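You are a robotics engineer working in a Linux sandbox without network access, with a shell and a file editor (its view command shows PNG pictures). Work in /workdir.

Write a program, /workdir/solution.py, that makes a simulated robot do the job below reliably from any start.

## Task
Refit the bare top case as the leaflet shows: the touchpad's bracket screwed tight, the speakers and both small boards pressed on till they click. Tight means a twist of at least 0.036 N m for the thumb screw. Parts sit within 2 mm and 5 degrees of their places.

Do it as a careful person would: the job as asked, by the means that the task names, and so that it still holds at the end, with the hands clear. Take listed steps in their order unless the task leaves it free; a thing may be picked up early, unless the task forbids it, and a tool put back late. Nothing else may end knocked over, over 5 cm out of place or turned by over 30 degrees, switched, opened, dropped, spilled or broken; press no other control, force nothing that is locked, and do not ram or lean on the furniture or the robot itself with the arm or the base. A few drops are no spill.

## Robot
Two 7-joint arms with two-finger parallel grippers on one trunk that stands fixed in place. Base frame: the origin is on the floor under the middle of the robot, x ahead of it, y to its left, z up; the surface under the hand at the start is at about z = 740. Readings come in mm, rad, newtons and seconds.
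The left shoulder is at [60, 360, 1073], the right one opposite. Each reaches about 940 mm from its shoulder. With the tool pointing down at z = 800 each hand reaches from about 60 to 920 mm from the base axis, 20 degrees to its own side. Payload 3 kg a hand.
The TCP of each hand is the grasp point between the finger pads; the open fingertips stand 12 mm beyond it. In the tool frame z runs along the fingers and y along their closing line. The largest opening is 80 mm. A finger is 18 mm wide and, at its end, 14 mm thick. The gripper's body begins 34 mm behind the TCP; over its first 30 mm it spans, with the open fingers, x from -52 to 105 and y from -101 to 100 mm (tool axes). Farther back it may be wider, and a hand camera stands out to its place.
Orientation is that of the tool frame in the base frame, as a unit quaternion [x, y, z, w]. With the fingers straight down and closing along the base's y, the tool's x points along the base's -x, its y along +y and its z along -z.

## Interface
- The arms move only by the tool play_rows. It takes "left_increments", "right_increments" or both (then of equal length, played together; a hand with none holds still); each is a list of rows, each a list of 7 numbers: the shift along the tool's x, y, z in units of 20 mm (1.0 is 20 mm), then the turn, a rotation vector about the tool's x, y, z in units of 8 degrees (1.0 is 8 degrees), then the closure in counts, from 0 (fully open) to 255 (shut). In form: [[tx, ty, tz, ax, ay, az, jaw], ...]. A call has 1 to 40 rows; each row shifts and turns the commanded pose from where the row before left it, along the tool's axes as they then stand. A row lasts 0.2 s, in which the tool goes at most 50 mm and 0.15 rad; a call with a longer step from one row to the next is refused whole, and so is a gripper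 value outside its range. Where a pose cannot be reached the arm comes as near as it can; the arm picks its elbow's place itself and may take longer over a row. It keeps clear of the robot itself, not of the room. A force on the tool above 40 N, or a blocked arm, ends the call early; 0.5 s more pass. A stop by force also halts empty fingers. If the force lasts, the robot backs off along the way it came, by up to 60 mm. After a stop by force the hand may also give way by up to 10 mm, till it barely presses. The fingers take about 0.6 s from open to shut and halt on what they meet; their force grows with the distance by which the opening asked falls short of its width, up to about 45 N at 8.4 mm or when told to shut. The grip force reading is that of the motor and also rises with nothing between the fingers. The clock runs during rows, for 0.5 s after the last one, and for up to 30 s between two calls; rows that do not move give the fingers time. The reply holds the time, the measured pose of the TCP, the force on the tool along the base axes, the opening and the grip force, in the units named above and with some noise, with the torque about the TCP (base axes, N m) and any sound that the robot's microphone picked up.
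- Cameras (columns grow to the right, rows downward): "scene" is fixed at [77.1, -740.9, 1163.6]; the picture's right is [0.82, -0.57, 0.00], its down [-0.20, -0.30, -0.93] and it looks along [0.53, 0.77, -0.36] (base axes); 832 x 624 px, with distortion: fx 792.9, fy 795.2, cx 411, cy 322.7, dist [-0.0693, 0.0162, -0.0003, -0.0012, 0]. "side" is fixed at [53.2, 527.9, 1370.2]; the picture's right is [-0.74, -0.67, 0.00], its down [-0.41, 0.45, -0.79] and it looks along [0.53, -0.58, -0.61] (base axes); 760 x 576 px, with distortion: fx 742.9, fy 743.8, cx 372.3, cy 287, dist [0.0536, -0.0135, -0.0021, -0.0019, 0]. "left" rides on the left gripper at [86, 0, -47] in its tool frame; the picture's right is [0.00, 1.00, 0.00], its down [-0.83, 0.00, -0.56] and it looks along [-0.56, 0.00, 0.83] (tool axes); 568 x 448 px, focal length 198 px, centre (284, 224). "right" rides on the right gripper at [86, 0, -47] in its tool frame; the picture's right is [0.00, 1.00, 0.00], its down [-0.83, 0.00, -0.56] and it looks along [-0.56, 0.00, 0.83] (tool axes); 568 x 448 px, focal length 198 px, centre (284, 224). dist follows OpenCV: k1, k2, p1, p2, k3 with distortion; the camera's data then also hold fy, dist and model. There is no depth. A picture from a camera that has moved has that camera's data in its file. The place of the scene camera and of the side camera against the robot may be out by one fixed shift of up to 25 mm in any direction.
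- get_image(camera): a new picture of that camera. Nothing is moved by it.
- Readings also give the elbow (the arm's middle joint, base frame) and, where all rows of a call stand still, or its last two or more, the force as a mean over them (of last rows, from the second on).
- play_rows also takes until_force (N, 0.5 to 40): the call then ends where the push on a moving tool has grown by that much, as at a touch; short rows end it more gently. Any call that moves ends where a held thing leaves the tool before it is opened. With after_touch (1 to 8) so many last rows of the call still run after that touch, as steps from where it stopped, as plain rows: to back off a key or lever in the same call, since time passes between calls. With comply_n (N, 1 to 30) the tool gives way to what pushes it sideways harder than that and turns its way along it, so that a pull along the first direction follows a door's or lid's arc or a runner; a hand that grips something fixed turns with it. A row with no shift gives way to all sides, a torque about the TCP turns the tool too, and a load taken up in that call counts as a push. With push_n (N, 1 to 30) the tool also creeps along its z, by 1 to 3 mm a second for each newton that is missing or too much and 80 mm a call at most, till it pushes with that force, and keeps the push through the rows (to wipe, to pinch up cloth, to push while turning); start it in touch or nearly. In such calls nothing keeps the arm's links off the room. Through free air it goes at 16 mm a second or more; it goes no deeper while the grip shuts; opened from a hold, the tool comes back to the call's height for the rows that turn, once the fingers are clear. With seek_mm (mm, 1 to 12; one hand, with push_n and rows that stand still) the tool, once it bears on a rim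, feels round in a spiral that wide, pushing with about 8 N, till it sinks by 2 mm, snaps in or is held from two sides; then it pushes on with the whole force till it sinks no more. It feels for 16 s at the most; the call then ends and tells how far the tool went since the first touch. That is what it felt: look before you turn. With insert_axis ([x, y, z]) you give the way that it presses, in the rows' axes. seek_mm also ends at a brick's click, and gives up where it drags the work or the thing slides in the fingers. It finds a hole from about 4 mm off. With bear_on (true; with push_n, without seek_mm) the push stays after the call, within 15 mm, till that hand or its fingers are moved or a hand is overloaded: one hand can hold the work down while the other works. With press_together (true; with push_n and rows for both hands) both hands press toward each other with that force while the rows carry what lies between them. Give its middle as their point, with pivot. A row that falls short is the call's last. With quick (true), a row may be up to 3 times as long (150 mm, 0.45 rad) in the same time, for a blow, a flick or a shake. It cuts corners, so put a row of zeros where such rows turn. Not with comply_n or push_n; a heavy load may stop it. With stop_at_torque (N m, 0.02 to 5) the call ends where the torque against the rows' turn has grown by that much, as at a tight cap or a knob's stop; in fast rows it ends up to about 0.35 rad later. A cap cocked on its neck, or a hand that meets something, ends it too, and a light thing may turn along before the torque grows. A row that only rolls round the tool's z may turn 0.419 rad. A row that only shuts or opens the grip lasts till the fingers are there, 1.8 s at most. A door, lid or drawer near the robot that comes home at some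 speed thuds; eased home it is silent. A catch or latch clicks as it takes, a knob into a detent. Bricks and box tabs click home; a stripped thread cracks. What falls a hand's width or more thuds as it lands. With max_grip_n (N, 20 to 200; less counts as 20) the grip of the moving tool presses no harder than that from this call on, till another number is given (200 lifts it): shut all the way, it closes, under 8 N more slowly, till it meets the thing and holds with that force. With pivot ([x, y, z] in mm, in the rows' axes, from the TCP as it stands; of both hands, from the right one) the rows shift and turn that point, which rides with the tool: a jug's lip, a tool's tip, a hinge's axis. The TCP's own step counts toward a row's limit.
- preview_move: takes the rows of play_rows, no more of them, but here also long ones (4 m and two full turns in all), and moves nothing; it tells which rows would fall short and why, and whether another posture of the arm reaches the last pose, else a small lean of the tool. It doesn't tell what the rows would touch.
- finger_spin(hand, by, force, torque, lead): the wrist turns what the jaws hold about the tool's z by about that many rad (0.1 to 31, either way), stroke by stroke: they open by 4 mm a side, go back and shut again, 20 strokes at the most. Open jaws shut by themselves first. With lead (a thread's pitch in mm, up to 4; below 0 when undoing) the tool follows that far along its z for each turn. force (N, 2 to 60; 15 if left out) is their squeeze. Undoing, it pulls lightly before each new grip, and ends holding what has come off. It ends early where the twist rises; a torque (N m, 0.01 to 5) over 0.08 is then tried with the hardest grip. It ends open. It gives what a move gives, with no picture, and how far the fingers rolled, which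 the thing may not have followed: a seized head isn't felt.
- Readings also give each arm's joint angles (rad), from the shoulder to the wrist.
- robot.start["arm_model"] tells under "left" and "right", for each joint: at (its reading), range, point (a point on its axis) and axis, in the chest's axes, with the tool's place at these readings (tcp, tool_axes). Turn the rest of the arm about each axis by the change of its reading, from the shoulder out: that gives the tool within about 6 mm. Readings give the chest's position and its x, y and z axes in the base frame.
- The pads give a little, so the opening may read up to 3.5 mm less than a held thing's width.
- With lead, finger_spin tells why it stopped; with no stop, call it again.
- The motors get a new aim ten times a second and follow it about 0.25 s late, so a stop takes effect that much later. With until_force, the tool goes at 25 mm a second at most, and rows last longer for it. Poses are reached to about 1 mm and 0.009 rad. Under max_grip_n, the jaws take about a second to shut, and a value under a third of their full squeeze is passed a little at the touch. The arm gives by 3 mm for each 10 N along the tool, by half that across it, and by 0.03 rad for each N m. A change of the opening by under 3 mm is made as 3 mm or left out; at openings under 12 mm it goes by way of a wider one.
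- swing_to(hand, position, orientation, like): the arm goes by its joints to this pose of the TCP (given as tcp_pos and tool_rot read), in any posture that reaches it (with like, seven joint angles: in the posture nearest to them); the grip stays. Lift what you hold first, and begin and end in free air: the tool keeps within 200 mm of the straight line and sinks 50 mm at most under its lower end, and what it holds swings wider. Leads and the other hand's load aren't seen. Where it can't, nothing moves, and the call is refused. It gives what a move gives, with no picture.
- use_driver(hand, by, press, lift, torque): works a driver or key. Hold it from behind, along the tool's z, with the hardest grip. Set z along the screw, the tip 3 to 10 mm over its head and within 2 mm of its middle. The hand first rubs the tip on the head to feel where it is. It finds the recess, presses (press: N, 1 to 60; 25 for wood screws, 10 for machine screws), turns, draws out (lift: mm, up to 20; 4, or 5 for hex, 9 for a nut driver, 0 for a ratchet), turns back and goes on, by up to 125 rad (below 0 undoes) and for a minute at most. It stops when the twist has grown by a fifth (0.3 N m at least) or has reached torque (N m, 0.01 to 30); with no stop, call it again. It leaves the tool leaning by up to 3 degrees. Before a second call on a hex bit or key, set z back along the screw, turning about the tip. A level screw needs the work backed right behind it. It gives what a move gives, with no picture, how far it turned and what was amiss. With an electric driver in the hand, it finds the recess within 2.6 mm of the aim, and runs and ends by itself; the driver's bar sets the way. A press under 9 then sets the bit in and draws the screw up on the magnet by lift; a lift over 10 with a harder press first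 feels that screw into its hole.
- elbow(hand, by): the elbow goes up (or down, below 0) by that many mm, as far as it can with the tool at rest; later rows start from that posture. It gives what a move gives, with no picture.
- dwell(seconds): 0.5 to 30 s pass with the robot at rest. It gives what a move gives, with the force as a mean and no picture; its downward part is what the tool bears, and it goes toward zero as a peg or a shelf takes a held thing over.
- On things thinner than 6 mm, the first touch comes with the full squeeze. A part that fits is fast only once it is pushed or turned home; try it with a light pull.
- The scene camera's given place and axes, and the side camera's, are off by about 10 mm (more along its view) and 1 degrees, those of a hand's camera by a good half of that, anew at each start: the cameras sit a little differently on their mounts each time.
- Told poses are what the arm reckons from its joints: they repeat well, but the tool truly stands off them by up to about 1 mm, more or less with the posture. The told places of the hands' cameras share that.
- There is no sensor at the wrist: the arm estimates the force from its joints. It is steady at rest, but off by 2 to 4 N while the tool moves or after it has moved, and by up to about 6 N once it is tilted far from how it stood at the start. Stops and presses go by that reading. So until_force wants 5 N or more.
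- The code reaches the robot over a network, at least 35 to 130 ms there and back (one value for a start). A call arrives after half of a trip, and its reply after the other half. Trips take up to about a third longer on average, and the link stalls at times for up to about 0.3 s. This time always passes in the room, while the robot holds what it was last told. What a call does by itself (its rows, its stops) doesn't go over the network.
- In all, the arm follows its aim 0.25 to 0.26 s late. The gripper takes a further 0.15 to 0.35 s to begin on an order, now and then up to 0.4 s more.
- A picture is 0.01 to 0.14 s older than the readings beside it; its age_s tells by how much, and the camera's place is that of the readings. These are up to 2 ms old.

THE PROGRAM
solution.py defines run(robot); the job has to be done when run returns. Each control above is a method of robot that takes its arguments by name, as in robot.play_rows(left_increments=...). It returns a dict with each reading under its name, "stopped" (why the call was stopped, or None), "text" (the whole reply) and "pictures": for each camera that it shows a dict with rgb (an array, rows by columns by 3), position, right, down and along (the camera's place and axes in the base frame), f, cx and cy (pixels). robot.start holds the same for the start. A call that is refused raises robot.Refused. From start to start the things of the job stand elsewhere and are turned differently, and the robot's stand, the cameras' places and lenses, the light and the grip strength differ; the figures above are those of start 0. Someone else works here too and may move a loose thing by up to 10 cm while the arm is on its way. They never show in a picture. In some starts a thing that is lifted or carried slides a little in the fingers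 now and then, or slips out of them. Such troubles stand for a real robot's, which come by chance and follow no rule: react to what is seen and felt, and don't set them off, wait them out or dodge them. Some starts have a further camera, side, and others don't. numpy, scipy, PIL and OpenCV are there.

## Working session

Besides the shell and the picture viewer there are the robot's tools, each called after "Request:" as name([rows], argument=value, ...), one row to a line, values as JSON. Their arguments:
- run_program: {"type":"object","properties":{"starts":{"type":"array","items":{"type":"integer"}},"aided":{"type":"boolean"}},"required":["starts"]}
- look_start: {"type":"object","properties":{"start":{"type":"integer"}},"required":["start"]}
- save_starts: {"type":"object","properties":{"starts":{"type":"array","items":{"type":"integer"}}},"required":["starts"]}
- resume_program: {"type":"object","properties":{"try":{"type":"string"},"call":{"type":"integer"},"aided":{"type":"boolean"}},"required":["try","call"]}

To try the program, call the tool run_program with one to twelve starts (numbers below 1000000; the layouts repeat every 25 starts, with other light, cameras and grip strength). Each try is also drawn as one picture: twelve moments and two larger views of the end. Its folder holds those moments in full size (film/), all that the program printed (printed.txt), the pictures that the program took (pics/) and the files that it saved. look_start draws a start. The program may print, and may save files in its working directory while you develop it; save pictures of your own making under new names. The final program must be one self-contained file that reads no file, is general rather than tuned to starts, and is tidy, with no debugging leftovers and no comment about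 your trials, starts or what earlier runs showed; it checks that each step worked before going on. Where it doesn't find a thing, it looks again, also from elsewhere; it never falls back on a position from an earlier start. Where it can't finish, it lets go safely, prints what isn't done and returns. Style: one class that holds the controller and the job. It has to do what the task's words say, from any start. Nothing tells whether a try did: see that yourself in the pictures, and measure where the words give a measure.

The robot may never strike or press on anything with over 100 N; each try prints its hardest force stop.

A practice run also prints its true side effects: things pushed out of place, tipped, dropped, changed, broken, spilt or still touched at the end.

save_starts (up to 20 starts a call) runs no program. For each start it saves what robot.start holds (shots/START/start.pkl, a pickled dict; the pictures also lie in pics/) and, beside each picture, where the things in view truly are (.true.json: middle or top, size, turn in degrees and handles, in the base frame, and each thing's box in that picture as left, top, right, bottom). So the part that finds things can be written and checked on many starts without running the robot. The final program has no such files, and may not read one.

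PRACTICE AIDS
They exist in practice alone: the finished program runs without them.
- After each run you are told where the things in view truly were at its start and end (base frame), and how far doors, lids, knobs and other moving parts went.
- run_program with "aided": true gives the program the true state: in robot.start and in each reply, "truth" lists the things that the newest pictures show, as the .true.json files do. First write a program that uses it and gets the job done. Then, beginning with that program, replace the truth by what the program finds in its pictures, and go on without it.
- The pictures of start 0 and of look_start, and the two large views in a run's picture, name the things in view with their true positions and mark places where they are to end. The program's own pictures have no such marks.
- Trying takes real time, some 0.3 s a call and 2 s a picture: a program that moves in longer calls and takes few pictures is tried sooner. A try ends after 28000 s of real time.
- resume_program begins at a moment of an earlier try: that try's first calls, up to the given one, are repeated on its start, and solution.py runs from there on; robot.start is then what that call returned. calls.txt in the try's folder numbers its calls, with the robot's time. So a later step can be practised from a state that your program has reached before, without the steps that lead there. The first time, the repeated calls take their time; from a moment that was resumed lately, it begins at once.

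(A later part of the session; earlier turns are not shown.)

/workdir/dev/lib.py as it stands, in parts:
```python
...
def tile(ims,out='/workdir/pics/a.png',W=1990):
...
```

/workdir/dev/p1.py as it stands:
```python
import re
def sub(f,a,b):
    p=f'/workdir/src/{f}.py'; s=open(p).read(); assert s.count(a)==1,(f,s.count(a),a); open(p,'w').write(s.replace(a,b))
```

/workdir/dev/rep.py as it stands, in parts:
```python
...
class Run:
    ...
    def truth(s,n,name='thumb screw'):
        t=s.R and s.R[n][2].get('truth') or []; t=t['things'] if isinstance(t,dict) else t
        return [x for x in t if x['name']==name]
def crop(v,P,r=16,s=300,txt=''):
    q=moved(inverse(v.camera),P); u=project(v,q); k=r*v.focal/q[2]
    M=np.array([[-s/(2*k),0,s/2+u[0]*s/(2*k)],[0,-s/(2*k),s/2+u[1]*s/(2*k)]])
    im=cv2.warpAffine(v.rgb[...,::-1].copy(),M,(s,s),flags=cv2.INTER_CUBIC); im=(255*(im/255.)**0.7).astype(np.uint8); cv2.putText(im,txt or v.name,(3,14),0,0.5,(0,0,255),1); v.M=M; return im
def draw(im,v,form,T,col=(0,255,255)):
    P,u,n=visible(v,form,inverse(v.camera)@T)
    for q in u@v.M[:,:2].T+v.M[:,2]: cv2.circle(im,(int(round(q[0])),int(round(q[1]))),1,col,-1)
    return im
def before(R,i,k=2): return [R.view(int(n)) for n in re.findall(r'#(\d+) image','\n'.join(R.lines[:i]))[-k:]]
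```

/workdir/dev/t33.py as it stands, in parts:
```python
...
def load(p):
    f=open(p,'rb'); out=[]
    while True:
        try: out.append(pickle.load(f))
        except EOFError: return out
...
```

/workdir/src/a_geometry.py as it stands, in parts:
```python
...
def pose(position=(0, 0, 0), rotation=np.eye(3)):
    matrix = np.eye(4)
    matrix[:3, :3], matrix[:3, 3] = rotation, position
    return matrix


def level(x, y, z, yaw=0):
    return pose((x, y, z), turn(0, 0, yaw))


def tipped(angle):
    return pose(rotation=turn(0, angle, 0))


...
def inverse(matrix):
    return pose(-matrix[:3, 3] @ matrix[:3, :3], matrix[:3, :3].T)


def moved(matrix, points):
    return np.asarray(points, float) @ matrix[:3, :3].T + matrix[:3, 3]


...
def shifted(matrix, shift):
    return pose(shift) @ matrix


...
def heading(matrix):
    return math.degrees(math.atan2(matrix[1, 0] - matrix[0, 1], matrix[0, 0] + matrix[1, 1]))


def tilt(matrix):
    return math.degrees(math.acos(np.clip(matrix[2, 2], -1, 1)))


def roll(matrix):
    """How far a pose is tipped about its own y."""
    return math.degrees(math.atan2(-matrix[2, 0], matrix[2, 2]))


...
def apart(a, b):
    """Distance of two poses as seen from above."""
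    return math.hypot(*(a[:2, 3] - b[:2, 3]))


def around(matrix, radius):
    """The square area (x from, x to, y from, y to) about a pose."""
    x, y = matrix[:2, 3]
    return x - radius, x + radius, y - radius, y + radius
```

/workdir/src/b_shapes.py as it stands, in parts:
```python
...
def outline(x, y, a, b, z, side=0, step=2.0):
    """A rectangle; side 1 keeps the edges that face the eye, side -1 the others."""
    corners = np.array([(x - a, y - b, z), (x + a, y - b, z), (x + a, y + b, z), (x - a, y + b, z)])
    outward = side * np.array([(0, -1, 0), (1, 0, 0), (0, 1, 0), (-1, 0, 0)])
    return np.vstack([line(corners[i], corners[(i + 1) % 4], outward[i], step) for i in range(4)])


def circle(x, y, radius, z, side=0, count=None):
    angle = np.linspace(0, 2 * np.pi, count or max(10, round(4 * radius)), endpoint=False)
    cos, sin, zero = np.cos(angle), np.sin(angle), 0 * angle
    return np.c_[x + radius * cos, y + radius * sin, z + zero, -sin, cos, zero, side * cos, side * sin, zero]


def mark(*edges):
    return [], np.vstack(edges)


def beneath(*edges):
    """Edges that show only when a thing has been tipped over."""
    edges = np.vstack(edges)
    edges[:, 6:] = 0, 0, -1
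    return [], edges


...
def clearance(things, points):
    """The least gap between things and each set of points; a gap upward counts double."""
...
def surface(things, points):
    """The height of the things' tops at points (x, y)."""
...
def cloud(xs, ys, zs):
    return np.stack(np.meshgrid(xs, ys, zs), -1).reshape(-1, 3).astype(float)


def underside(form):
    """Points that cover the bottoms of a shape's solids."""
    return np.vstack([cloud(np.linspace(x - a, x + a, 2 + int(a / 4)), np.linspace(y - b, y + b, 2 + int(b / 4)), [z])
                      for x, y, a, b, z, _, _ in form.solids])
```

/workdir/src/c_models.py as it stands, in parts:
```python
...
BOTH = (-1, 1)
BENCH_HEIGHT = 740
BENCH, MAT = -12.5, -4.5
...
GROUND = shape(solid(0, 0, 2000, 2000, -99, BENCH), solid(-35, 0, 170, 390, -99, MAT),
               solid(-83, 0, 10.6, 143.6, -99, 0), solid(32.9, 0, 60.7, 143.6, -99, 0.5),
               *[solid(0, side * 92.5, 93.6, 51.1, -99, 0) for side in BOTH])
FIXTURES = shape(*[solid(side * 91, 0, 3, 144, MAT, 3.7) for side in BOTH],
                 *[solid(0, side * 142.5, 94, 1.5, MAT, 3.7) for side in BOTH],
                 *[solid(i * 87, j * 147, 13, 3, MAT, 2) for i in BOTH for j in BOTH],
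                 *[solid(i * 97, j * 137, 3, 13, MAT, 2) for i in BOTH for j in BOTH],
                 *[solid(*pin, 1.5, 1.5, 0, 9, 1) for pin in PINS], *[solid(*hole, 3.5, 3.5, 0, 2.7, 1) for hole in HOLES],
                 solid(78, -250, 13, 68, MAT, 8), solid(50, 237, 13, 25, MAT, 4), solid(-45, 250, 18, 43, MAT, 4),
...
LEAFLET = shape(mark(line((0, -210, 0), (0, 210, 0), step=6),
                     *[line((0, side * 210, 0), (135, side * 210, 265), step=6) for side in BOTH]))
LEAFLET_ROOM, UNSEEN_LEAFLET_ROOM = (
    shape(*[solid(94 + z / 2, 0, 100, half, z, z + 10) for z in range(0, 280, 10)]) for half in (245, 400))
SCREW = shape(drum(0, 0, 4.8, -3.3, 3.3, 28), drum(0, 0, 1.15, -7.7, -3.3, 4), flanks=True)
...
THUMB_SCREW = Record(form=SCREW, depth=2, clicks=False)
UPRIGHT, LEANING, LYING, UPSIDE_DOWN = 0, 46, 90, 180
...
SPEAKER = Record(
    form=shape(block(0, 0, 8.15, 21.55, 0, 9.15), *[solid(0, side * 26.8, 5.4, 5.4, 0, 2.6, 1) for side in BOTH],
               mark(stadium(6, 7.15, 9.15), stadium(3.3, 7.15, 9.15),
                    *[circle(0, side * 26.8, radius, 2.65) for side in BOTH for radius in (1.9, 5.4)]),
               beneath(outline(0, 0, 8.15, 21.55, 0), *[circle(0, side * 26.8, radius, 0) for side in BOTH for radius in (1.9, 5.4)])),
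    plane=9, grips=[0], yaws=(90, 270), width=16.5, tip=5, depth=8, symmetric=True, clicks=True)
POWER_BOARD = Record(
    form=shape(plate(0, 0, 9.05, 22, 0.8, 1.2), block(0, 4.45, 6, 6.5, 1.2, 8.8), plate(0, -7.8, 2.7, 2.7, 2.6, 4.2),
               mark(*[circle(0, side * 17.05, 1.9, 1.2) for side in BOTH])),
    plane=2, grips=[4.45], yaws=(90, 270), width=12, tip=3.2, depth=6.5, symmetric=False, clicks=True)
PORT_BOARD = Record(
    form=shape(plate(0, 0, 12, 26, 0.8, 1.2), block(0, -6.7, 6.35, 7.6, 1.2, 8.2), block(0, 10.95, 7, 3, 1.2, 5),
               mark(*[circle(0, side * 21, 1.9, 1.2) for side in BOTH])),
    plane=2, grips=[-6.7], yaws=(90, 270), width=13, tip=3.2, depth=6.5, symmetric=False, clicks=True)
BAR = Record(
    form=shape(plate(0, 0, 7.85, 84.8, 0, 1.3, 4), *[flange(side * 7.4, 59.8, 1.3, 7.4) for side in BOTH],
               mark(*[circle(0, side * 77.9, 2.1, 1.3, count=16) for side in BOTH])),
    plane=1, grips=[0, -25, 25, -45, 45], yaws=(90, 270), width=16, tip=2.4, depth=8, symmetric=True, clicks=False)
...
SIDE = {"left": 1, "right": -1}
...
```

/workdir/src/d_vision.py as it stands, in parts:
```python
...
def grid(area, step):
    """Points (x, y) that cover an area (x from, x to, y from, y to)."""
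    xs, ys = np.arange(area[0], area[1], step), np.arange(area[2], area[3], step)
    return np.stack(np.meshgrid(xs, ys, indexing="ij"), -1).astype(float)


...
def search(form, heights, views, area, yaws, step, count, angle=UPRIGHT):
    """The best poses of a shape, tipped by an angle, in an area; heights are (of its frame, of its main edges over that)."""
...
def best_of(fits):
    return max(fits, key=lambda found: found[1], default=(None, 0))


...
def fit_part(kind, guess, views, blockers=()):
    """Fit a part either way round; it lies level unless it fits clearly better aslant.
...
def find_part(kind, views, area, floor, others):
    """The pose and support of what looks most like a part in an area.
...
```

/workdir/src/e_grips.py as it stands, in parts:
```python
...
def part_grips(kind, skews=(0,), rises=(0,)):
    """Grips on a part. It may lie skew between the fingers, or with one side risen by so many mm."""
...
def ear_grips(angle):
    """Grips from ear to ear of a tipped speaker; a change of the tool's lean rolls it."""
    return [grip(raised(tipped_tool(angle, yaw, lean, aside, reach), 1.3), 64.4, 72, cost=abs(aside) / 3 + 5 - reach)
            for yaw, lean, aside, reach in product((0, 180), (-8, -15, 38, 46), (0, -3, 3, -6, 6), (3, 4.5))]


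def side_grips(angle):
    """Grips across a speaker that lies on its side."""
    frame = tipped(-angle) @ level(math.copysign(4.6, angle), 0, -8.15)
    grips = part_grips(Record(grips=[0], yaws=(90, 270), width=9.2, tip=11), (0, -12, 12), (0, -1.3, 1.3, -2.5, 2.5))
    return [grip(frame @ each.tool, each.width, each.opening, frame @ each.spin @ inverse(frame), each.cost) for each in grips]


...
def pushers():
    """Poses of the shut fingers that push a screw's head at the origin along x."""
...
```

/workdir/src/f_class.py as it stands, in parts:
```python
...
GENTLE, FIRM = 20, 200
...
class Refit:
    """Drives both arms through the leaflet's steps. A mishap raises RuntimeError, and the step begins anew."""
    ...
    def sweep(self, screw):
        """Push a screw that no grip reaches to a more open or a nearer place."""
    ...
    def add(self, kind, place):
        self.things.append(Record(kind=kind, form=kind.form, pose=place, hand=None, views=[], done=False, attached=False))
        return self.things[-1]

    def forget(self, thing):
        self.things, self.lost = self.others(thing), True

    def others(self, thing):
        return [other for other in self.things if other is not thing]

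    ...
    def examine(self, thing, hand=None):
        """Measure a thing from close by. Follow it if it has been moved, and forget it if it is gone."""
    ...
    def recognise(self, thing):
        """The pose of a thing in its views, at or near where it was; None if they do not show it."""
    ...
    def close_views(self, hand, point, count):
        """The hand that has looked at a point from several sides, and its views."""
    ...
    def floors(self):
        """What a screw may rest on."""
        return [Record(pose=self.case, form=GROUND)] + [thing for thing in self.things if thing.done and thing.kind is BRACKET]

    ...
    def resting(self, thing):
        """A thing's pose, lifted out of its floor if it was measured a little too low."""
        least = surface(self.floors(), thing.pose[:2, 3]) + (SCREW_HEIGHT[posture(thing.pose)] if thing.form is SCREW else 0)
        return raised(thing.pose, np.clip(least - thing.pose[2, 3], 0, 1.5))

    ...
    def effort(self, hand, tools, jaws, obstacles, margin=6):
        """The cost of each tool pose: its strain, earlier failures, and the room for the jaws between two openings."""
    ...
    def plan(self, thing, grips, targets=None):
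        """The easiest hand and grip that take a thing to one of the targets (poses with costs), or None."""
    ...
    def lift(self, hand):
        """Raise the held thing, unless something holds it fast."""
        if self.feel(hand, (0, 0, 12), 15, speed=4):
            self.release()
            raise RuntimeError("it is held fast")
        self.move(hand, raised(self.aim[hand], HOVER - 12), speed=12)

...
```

```bash
cd /workdir/dev; cat > t65.py <<'E'
from rep import *
ims=[]
for run,t in (('026_start6',1304.1),('025_start12',533.0),('026_start17',1604.2),('026_start13',974.6)):
    R=Run(run); c=R.case['right']
    i=[k for k,l in enumerate(R.lines) if 'DROP' in l and abs(float(l[:6])-t)<.2][0]
    j=[k for k,l in enumerate(R.lines) if k>i and 'fit_part bar' in l][0]
    print(run); print('\n'.join(l[:150] for l in R.lines[j:j+400] if re.search('(fit|find)_part bar',l))[:900])
    ns=re.findall(r'#(\d+) image','\n'.join(R.lines[:j]))[-2:]
    tr=R.truth(int(ns[0]),'support bar') or R.truth(int(ns[1]),'support bar'); print(tr and {k:tr[0][k] for k in tr[0] if k in('centre','yaw','tilt','foot_top_z')}, tr and moved(inverse(c),tr[0]['centre']))
    P=np.array(tr[0]['centre']) if tr else moved(c,(-105,-275,3))
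    ims+=[crop(v,P,100,490) for v in before(R,j)]
tile(ims)
E
python t65.py | sed 's/\[ *[0-9. -]*\] 75[0-9.]*//'
```

```text
026_start6
1312.0     fit_part bar <-96.9 -262.7 -0.3 y1.5 t0.1> [. .] [10] -> [<-97.0 -261.4 -1.4 y2.1 t0.1> 0.15] 
1312.0     find_part bar [. .]  [10] -> [<-96.6 -390.6 -7.1 y-88.8 t25.1> 0.54] (4s)
1374.4    find_part bar [22]  [10] -> [<186.1 -223.4 -0.5 y-2.9 t34.0> 0.61] (12s)
1392.3     fit_part bar <186.1 -223.4 -0.5 y-2.9 t34.0> [. .] [10] -> [<183.4 -223.6 -2.0 y-3.9 t60.8> 0.22] 
1392.3     find_part bar [. .]  [10] -> [<237.9 -99.2 4.6 y-44.9 t21.9> 0.70] (5s)
1400.6     fit_part bar <237.9 -99.2 4.6 y-44.9 t21.9> [. .] [10] -> [<238.3 -98.1 2.9 y-49.0 t0.2> 0.12] 
1400.6     find_part bar [. .]  [10] -> [<260.0 -178.6 1.8 y-89.6 t0.2> 0.52] (4s)
1466.0    find_part bar [22]  [10] -> [<191.9 -222.2 -3.5 y3.6 t37.7> 0.52] (11s)
1482.7     fit_part bar <191.9 -222.2 -3.5 y3.6 t37
[] []
025_start12
 541.4     fit_part bar <-84.3 -238.1 0.2 y1.7 t0.1> [. .] [10] -> [<-84.9 -240.5 0.7 y2.3 t10.7> 0.52] 
 541.4     find_part bar [. .]  [10] -> [<39.1 -368.6 -3.6 y-89.8 t26.3> 0.56] (4s)
 552.1     fit_part bar <39.1 -368.6 -3.6 y-89.8 t26.3> [. .] [10] -> [<38.4 -371.0 -1.1 y-89.7 t0.1> 0.17] 
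 552.1     find_part bar [. .]  [10] -> [<-87.2 -240.5 -0.9 y0.9 t5.8> 0.53] (4s)
 620.4    find_part bar [22]  [10] -> [<-85.4 -58.3 7.1 y-0.2 t0.1> 0.49] (10s)
 695.8    find_part bar [22]  [10] -> [<-85.0 -243.1 -0.2 y2.2 t13.2> 0.51] (12s)
 714.9     fit_part bar <-85.0 -243.1 -0.2 y2.2 t13.2> [. .] [10] -> [<-84.7 -243.4 0.6 y2.2 t15.8> 0.42] 
 714.9     find_part bar [. .]  [10] -> [<9.8 -135.1 2.2 y-90.2 t0.1> 0.54] (4s)
 783.5    find_part bar [22] [ 425.67  895.67 -461.18  402.8
[] []
026_start17
1613.8     fit_part bar <-43.1 -48.2 -0.0 y0.0 t0.0> [. .] [10] -> [<-43.5 -48.0 4.5 y0.8 t0.0> 0.26] 
1613.8     find_part bar [. .]  [10] -> [<-28.2 -44.8 12.1 y0.1 t0.0> 0.53] (4s)
1680.0    find_part bar [22]  [10] -> [<-122.4 384.6 -12.3 y90.1 t50.7> 0.58] (11s)
1720.0     fit_part bar <-123.3 384.5 -11.5 y90.2 t50.7> [. .] [10] -> [<-122.0 380.2 -12.3 y90.4 t40.8> 0.39] 
1720.0     find_part bar [. .]  [10] -> [<-237.8 489.6 1.3 y-0.1 t8.0> 0.43] (4s)
1786.8    find_part bar [22]  [9] -> [<-27.1 -39.5 9.8 y-0.0 t3.5> 0.72] (6s)
1828.7     fit_part bar <-27.2 -40.0 10.0 y0.1 t3.4> [. .] [9] -> [<-27.4 -39.6 10.7 y-0.1 t5.6> 0.71] 
1849.7     fit_part bar <-17.6 -34.2 0.0 y-0.1 t0.0> [. .] [9] -> [<-16.8 -34.2 -4.7 y-0.1 t10.6> 0.40] 
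1849.7     find_part bar [. .]  [9] -> [<
[] []
026_start13
 982.5     fit_part bar <-76.7 30.7 0.0 y-0.4 t0.2> [. .] [10] -> [<-74.9 30.9 4.0 y-0.4 t0.2> 0.22] 
 982.5     find_part bar [. .]  [10] -> [<-101.3 27.8 3.1 y-0.4 t0.2> 0.52] (5s)
1051.1    find_part bar [22]  [10] -> [<-101.3 39.6 -3.4 y-0.5 t0.2> 0.64] (12s)
1070.2     fit_part bar <-101.3 39.6 -3.4 y-0.5 t0.2> [. .] [10] -> [<-101.7 38.9 -3.9 y-0.2 t0.2> 0.59] 
1070.2     find_part bar [. .]  [10] -> [<-102.8 39.1 -4.1 y-0.5 t0.2> 0.75] 
1091.6     fit_part bar <-104.1 38.7 -5.7 y-0.5 t0.0> [. .] [10] -> [<-102.7 39.1 -4.4 y-0.6 t0.0> 0.72] 
1098.8     fit_part bar <-102.7 39.1 -4.4 y-0.6 t0.0> [. .] [10] -> [<-102.5 39.6 -4.4 y-0.6 t0.1> 0.70] 
1105.9     fit_part bar <-102.5 39.6 -4.4 y-0.6 t0.1> [. .] [10] -> [<-102.4 39.6 -4.5 y-0.6 t0.1> 0.71] 
1113.0     fit_part bar <-102.4 39.6 -4.5 y-0.6 t0.1> [. .] [10] -> [<-102
[] []
```

View /workdir/pics/a.png

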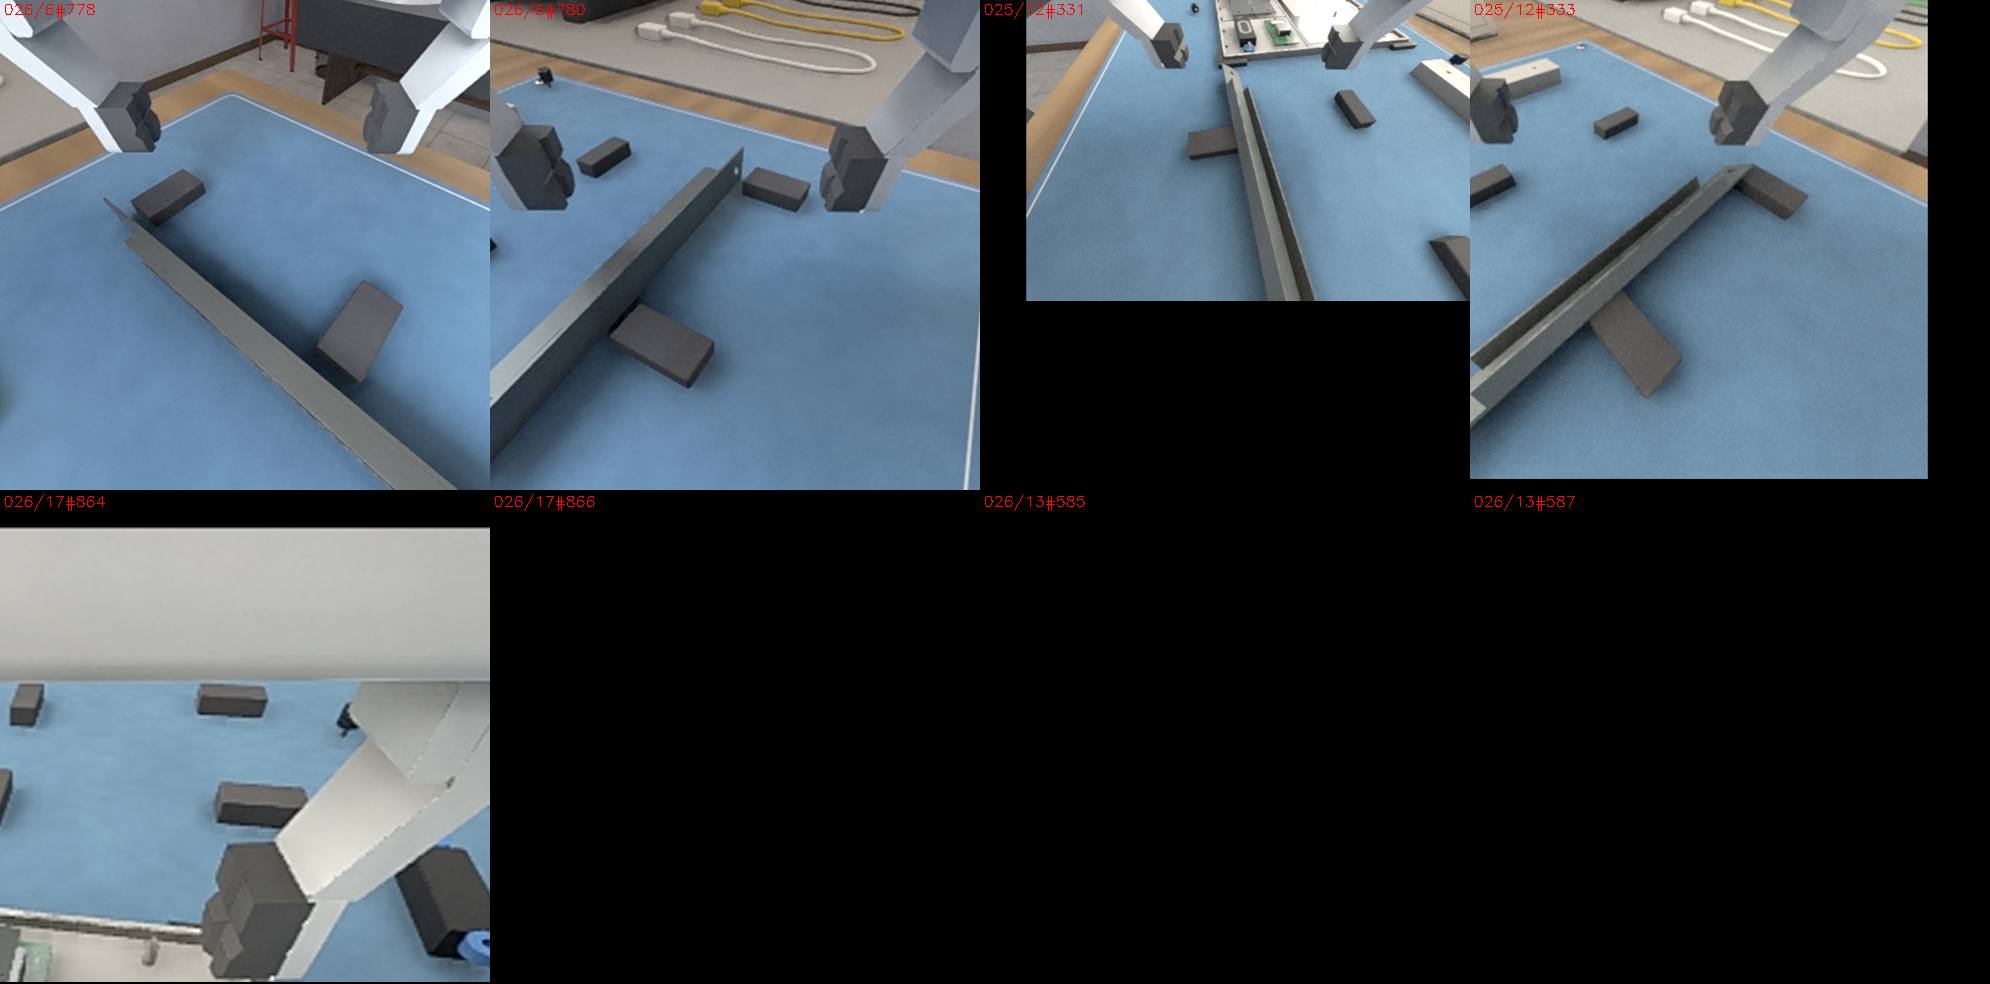

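```bash
cd /workdir; cp -r src src_v7; cd dev; cat > p70.py <<'E'
from p1 import sub
# ---- models
sub('c_models','''               mark(*[circle(0, side * 77.9, 2.1, 1.3, count=16) for side in BOTH])),
''','''               mark(*[circle(0, side * 77.9, 2.1, 1.3, count=16) for side in BOTH]),
               beneath(outline(0, 0, 7.85, 84.8, 0, step=4), *[circle(0, side * 77.9, 2.1, 0, count=16) for side in BOTH])),
''')
# ---- vision
sub('d_vision','''def find_part(kind, views, area, floor, others):
    """The pose and support of what looks most like a part in an area.

    The parts that click look alike, so known ones are left out. A speaker may have fallen on its side.
    """
    alike, best = [other for other in others if kind.clicks and other.kind.clicks], (None, 0)
    for angle, height, plane in [(UPRIGHT, 0, kind.plane)] + [(LYING, 8, 7)] * (kind is SPEAKER):
''','''def find_part(kind, views, area, floor, doubt):
    """The pose and support of what looks most like a part in an area, less the doubt about that pose.

    A speaker or the bar may have fallen on its side.
    """
    best = None, 0
    for angle, height, plane in [(UPRIGHT, 0, kind.plane)] + [(LYING, 8, 7)] * (kind is SPEAKER or kind is BAR):
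''')
sub('d_vision','''            ranked += enumerate(guess for guess in guesses if all(apart(guess, other.pose) > 16 for other in alike))
''','''            ranked += enumerate(guess for guess in guesses if doubt(guess) < 1)
''')
sub('d_vision','''                best = best_of([best, fit_part(kind, guess, views)])
''','''                found, support = fit_part(kind, guess, views)
                best = best_of([best, (found, support - doubt(found))])
''')
# ---- grips
sub('e_grips','''def side_grips(angle):
    """Grips across a speaker that lies on its side."""
    frame = tipped(-angle) @ level(math.copysign(4.6, angle), 0, -8.15)
    grips = part_grips(Record(grips=[0], yaws=(90, 270), width=9.2, tip=11), (0, -12, 12), (0, -1.3, 1.3, -2.5, 2.5))
''','''def side_grips(kind, angle):
    """Grips across a part that lies on its side."""
    thickness = kind.form.solids[:, 5].max()
    frame = tipped(-angle) @ level(math.copysign(thickness / 2, angle), 0, -kind.width / 2)
    grips = part_grips(Record(grips=kind.grips, yaws=kind.yaws, width=thickness, tip=11), (0, -12, 12), (0, -1.3, 1.3, -2.4, 2.4))
''')
sub('e_grips','''                 for board, width, tip in ((POWER_BOARD, 13, 5.3), (PORT_BOARD, 15.2, 5.9)) if kind is board]
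''','''                 for each, width, tip in ((SPEAKER, 43.1, 4.2), (POWER_BOARD, 13, 5.3), (PORT_BOARD, 15.2, 5.9)) if each is kind]
''')
sub('e_grips','''    if kind is SPEAKER and abs(angle) > 25:
        on_side = math.copysign(LYING, angle)
        ways += [(ear_grips(angle), math.copysign(35, angle)), (side_grips(on_side), on_side)]
''','''    sign = math.copysign(1, angle)
    if kind is SPEAKER and abs(angle) > 25:
        ways += [(ear_grips(angle), 35 * sign), (side_grips(kind, LYING * sign), LYING * sign)]
    if kind is BAR and abs(angle) > 25:
        ways += [(side_grips(kind, LYING * sign), 68 * sign)]
''')
sub('e_grips','''    """Ways to move a part that is tipped by an angle, the best first: grips, and the angle to set it down at."""
''','''    """Ways to move a part that is tipped by an angle, the best first: grips, and the angle to set it down at.

    One that is set down leaning falls onto its bottom.
    """
''')
sub('e_grips','''    """Poses of the shut fingers that push a screw's head at the origin along x."""''','''    """Poses of the shut fingers that push along x at a face that lies just ahead, about the origin."""''')
sub('e_grips','pose((-8.5 - overhang','pose((-3.7 - overhang')
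sub('e_grips','''    return np.array(tools)
''','''    return np.array(tools)


def faces(kind, place):
    """Where a thing can be pushed, along each pose's x: all round a screw's head, or outside and inside a part's sides."""
    if kind is THUMB_SCREW:
        return [level(*place[:3, 3], yaw) @ level(-4.8, 0, 0) for yaw in range(0, 360, 15)]
    middle = moved(place, (0, kind.grips[0], kind.tip + 3))
    return [level(*middle, heading(place) + yaw) @ level(x, 0, 0) for yaw in (0, 180) for x in (-kind.width / 2, kind.width / 2 - 1)]
''')
# ---- class
sub('f_class','''            self.take(part, plan)
            if not seated:''','''            self.take(part, plan, FIRM)
            if not seated:''')
sub('f_class','''        self.take(thing, plan)
        self.lift(plan.hand)

    def take(self, thing, plan):''','''        self.take(thing, plan, GENTLE)
        self.lift(plan.hand)

    def take(self, thing, plan, force):''')
sub('f_class','max_grip_n=GENTLE if thing.form is SCREW else FIRM)','max_grip_n=force)')
sub('f_class','''        if thing.form is not SCREW:
            raise RuntimeError("no grip reaches the part")
        self.sweep(thing)
''','''        self.sweep(thing)
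''')
sub('f_class','''    def sweep(self, screw):
        """Push a screw that no grip reaches to a more open or a nearer place."""
        obstacles, middle, options = self.obstacles(screw), self.resting(screw)[:3, 3], []
        ground, tools = surface(self.floors(), middle[:2]), pushers()
        for hand, direction in product(SIDE, range(0, 360, 15)):
            frame = level(*middle, direction)
            starts = frame @ tools
            costs = self.effort(hand, starts, (0, 0), obstacles)
            for distance in (15, 30, 45):
                shift = distance * frame[:3, 0]
                lane = moved(frame, cloud(range(3, distance), (-3, 3), [0]))[:, :2]
''','''    def sweep(self, thing):
        """Push a thing that no grip reaches to a more open or a nearer place."""
        obstacles, place, tools, options = self.obstacles(thing), self.resting(thing), pushers(), []
        middle, ground = place[:3, 3], surface(self.floors(), place[:2, 3])
        for hand, face in product(SIDE, faces(thing.kind, place)):
            starts = face @ tools
            costs = self.effort(hand, starts, (0, 0), obstacles if thing.form is SCREW else self.obstacles())
            for distance in (15, 30, 45):
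                shift = distance * face[:3, 0]
                lane = moved(pose(middle, face[:3, :3]), cloud(range(3, distance), (-3, 3), [0]))[:, :2]
''')
sub('f_class','grid(around(shifted(frame, shift * 0.8), 24), 2)','grid(around(shifted(place, shift * 0.8), 24), 2)')
sub('f_class','the fingers cannot get at the screw','the fingers cannot get at it')
sub('f_class','screw.pose = shifted(screw.pose, shift * 0.8)','thing.pose = shifted(thing.pose, shift * 0.8)')
sub('f_class','''                self.case = level(*found[:2, 3], BENCH_HEIGHT - BENCH, heading(found))
''','''                self.case = level(*found[:2, 3], BENCH_HEIGHT - BENCH, heading(found))
                self.leaflet = Record(pose=self.case @ level(150, 0, BENCH), form=UNSEEN_LEAFLET_ROOM)
''')
sub('f_class','''        leaflet = self.leaflet or Record(pose=self.case @ level(150, 0, BENCH), form=UNSEEN_LEAFLET_ROOM)
        fixed = [Record(pose=self.case, form=GROUND), Record(pose=self.case, form=FIXTURES), leaflet]
''','''        fixed = [Record(pose=self.case, form=GROUND), Record(pose=self.case, form=FIXTURES), self.leaflet]
''')
sub('f_class','''        area = np.repeat(self.case[:2, 3], 2) + (-250, 220, -432, 432)
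''','''        area = np.repeat(self.case[:2, 3], 2) + WORKPLACE
''')
sub('f_class','find_part(kind, views, area, self.case[2, 3], self.things)','find_part(kind, views, area, self.case[2, 3], partial(self.doubt, kind, self.things))')
sub('f_class','''            found, support = best_of([(found, support), find_part(thing.kind, thing.views, area, self.case[2, 3], others)])
        return found if support > 0.55 else None
''','''            doubt = partial(self.doubt, thing.kind, others)
            found, support = best_of([(found, support), find_part(thing.kind, thing.views, area, self.case[2, 3], doubt)])
        return found if support > 0.55 else None

    def doubt(self, kind, others, place):
        """What speaks against a part at a pose, from 0 to 1.

        It may be a picture on the leaflet, or a known part, as those that click look alike. Nor does a part sink into the ground.
        """
        x, y, _ = moved(inverse(self.case), place[:3, 3])
        if (not WORKPLACE[0] < x < WORKPLACE[1] or abs(y) > WORKPLACE[3] or clearance([self.leaflet], place[None, :3, 3]) < 0
                or any(kind.clicks and other.kind.clicks and apart(place, other.pose) < 16 for other in others)):
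            return 1
        points = moved(place, underside(kind.form))
        depth = np.percentile(surface(self.floors()[:1], points[:, :2]) - points[:, 2], 85)
        return np.clip((depth - 2) / 25, 0, 0.3)
''')
sub('f_class','''QUICK_STROKES = 18
''','''QUICK_STROKES = 18
WORKPLACE = (-250, 220, -432, 432)
''')
sub('f_class','''        """Measure a thing from close by. Follow it if it has been moved, and forget it if it is gone."""
        for _ in range(5):
            expected = thing.pose
            thing.hand, thing.views = self.close_views(hand, expected[:3, 3], 3 if thing.form is SCREW else 2)
            thing.pose, hand = self.recognise(thing), None
            if thing.pose is None:
                break
            if apart(thing.pose, expected) < 20:
                return
        self.forget(thing)
        raise RuntimeError("it is not where it was seen")
''','''        """Measure a thing from close by. Follow it if it has been moved, and forget it if it cannot be made out."""
        try:
            for _ in range(5):
                expected = thing.pose
                thing.hand, thing.views = self.close_views(hand, expected[:3, 3], 3 if thing.form is SCREW else 2)
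                thing.pose, hand = self.recognise(thing), None
                if thing.pose is None:
                    break
                if apart(thing.pose, expected) < 20:
                    return
            raise RuntimeError("it is not where it was seen")
        except RuntimeError:
            self.things, self.lost = self.others(thing), True
            raise
''')
sub('f_class','''                screw = self.add(THUMB_SCREW, spot)
                try:
                    self.examine(screw)
                except RuntimeError:
                    self.forget(screw)
                    self.blanks.append(spot)
''','''                try:
                    self.examine(self.add(THUMB_SCREW, spot))
                except RuntimeError:
                    self.blanks.append(spot)
''')
sub('f_class','''    def forget(self, thing):
        self.things, self.lost = self.others(thing), True

''','')
E
python p70.py; grep -n 'forget' ../src/*; sed -n 1,40p t15.py
```

```text
../src/f_class.py:380:        """Measure a thing from close by. Follow it if it has been moved, and forget it if it cannot be made out."""
from t11 import *
Refit.part_for=lambda s,k,seat:max(s.loose(k),key=lambda p:p.pose[1,3]*seat[1,3]); Refit.screw_for=lambda s,h:min(s.loose(THUMB_SCREW),key=lambda p:apart(p.pose,s.case@h))
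def mk(s):
    st=pickle.load(open(f'/workdir/shots/{s}/start.pkl','rb')); r=Refit(Record(start=st)); r.case=casec(s); TT=things(s)
    for t in TT:
        if t['name'] in N:
            k=N[t['name']]; r.add(k,level(*t['centre'][:2],t['foot_top_z'][0] if not t['tilt'] else t['centre'][2]-7.5,t['yaw']+90))
        if t['name']=='thumb screw':
            a={45:46}.get(t['tilt'],t['tilt']); g=surface(r.floors(),np.array(t['centre'][:2],float))
            r.add(THUMB_SCREW,level(*t['centre'][:2],g+SCREW_HEIGHT[a],t['yaw'])@tipped(a))
    r.leaflet=Record(pose=r.case@level(185,0,BENCH),form=LEAFLET_ROOM)
    return r
def d(r,p,T):
    if not p: return 'NONE'
    G=T.pose@p.grip.spin@p.grip.tool
    return f"{p.hand[0]}{p.cost:.0f}/L{tilt(G[:3,:3]@DOWN):.0f}"
def go(r,part,seat):
    o=''
    for _ in range(3):
        p=r.plan(part,part_grips(part.kind),[(r.case@seat,0)])
        if p: part.pose=r.case@seat; part.done=True; return o+d(r,p,part)
        p=r.plan(part,part_grips(part.kind),r.free_places(part,0)); o+='>'+d(r,p,part)+'>'
        if not p: return o
        part.pose=p.target
    return o+'FAIL'
def aside(r,sc):
    a=posture(sc.pose)
    if a in(90,180) and (p:=r.plan(sc,shank_grips(a))): o='H'+d(r,p,sc); sc.pose=r.free_places(sc,0)[0][0]; return o
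    if a==46 and (p:=r.plan(sc,head_grips(a,True),r.free_places(sc,0))): o='U'+d(r,p,sc); sc.pose=p.target; return o
    p=r.plan(sc,head_grips(a),r.free_places(sc,a)); o='A'+d(r,p,sc)
    sc.pose=p.target if p else r.free_places(sc,a)[0][0]
    return o
if __name__=='__main__':
  for s in map(int,sys.argv[1:]):
    r=mk(s); o=[]; t0=time.time()
    for sc in r.loose(THUMB_SCREW):
        x,y=(inverse(r.case)@sc.pose)[:2,3]
        if -105<x<5 and abs(y)<89: o.append(aside(r,sc))
    for n,k,seat in STEPS_BEFORE_SCREWS: o.append(n[:2]+':'+go(r,r.part_for(k,level(*seat)),level(*seat)))
    for h in HOLES:
```

```bash
cd /workdir/dev; cat >> rep.py <<'E'
def job(R,hand='right'):
    st=pickle.load(open(f'/workdir/shots/{R.start%25}/start.pkl','rb')); J=Refit(Record(start=st)); J.case=R.case[hand]
    J.leaflet=Record(pose=J.case@level(150,0,BENCH),form=UNSEEN_LEAFLET_ROOM)
    fits=[m for l in R.lines[:90] if (m:=re.search(r'fit LEAFLET.*-> \[<(\S+) (\S+) (\S+) y(\S+) t\S+> ([\d.]+)',l))]
    m=max(fits,key=lambda m:float(m[5]))
    if float(m[5])>.5: J.leaflet=Record(pose=J.case@level(*map(float,m.group(1,2,3,4))),form=LEAFLET_ROOM)
    return J
def rel(J,f): 
    if f is None: return None
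    T=inverse(J.case)@f; return '<%.1f %.1f %.1f y%.0f r%.0f t%.0f>'%(*T[:3,3],heading(T),roll(T),tilt(T))
E
cat > t66.py <<'E'
from rep import *
ims=[]
for run,t,P in (('026_start6',1304.1,(-97,-262)),('025_start12',533.0,(-84,-238)),('026_start17',1604.2,(-43,-48)),('026_start13',974.6,(-77,31))):
    R=Run(run); J=job(R); c=J.case
    i=[k for k,l in enumerate(R.lines) if 'DROP' in l and abs(float(l[:6])-t)<.2][0]
    j=[k for k,l in enumerate(R.lines) if k>i and 'fit_part bar' in l][0]
    vs=before(R,j); t0=time.time()
    f,s=find_part(BAR,vs,around(c@level(*P,0),130),c[2,3],partial(J.doubt,BAR,[])); print(run,'close',rel(J,f),'%.2f'%s,round(time.time()-t0))
    ims+=[draw(crop(v,f[:3,3],100,490),v,BAR.form,f) for v in vs]
    for j in [k for k,l in enumerate(R.lines) if k>i and 'find_part bar [22' in l][:3]:
        vs=before(R,j,22); t0=time.time()
        f,s=find_part(BAR,vs,np.repeat(c[:2,3],2)+WORKPLACE,c[2,3],partial(J.doubt,BAR,[])); print('   survey',rel(J,f),'%.2f'%s,round(time.time()-t0),flush=True)
tile(ims)
E
timeout 570 python t66.py
```

```text
026_start6 close <-82.9 -244.3 4.8 y2 r91 t91> 0.66 11
   survey <-82.8 -245.4 2.7 y3 r89 t89> 0.71 20
   survey <-82.7 -246.0 6.1 y2 r81 t81> 0.60 27
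   survey <-83.1 -246.1 3.5 y2 r91 t91> 0.73 20
025_start12 close <-38.2 -366.1 4.7 y-90 r28 t28> 0.64 10
   survey <-144.5 390.4 4.2 y-89 r78 t78> 0.66 29
   survey <-87.7 -242.8 1.3 y2 r40 t40> 0.76 8
   survey <-87.7 -243.3 1.5 y2 r40 t40> 0.76 7
026_start17 close <-26.2 -41.1 7.9 y-1 r-7 t7> 0.63 12
   survey <-208.2 331.2 7.7 y-2 r77 t77> 0.76 23
   survey <-27.1 -39.2 9.5 y-0 r-0 t0> 0.61 30
026_start13 close <-84.7 47.8 8.0 y-0 r-0 t0> 0.56 12
   survey <-245.1 268.3 13.6 y-179 r92 t92> 0.60 31
   survey <-238.1 327.1 17.3 y-177 r79 t79> 0.76 21
   survey <-101.2 39.6 -4.4 y-0 r-9 t9> 0.67 29
```

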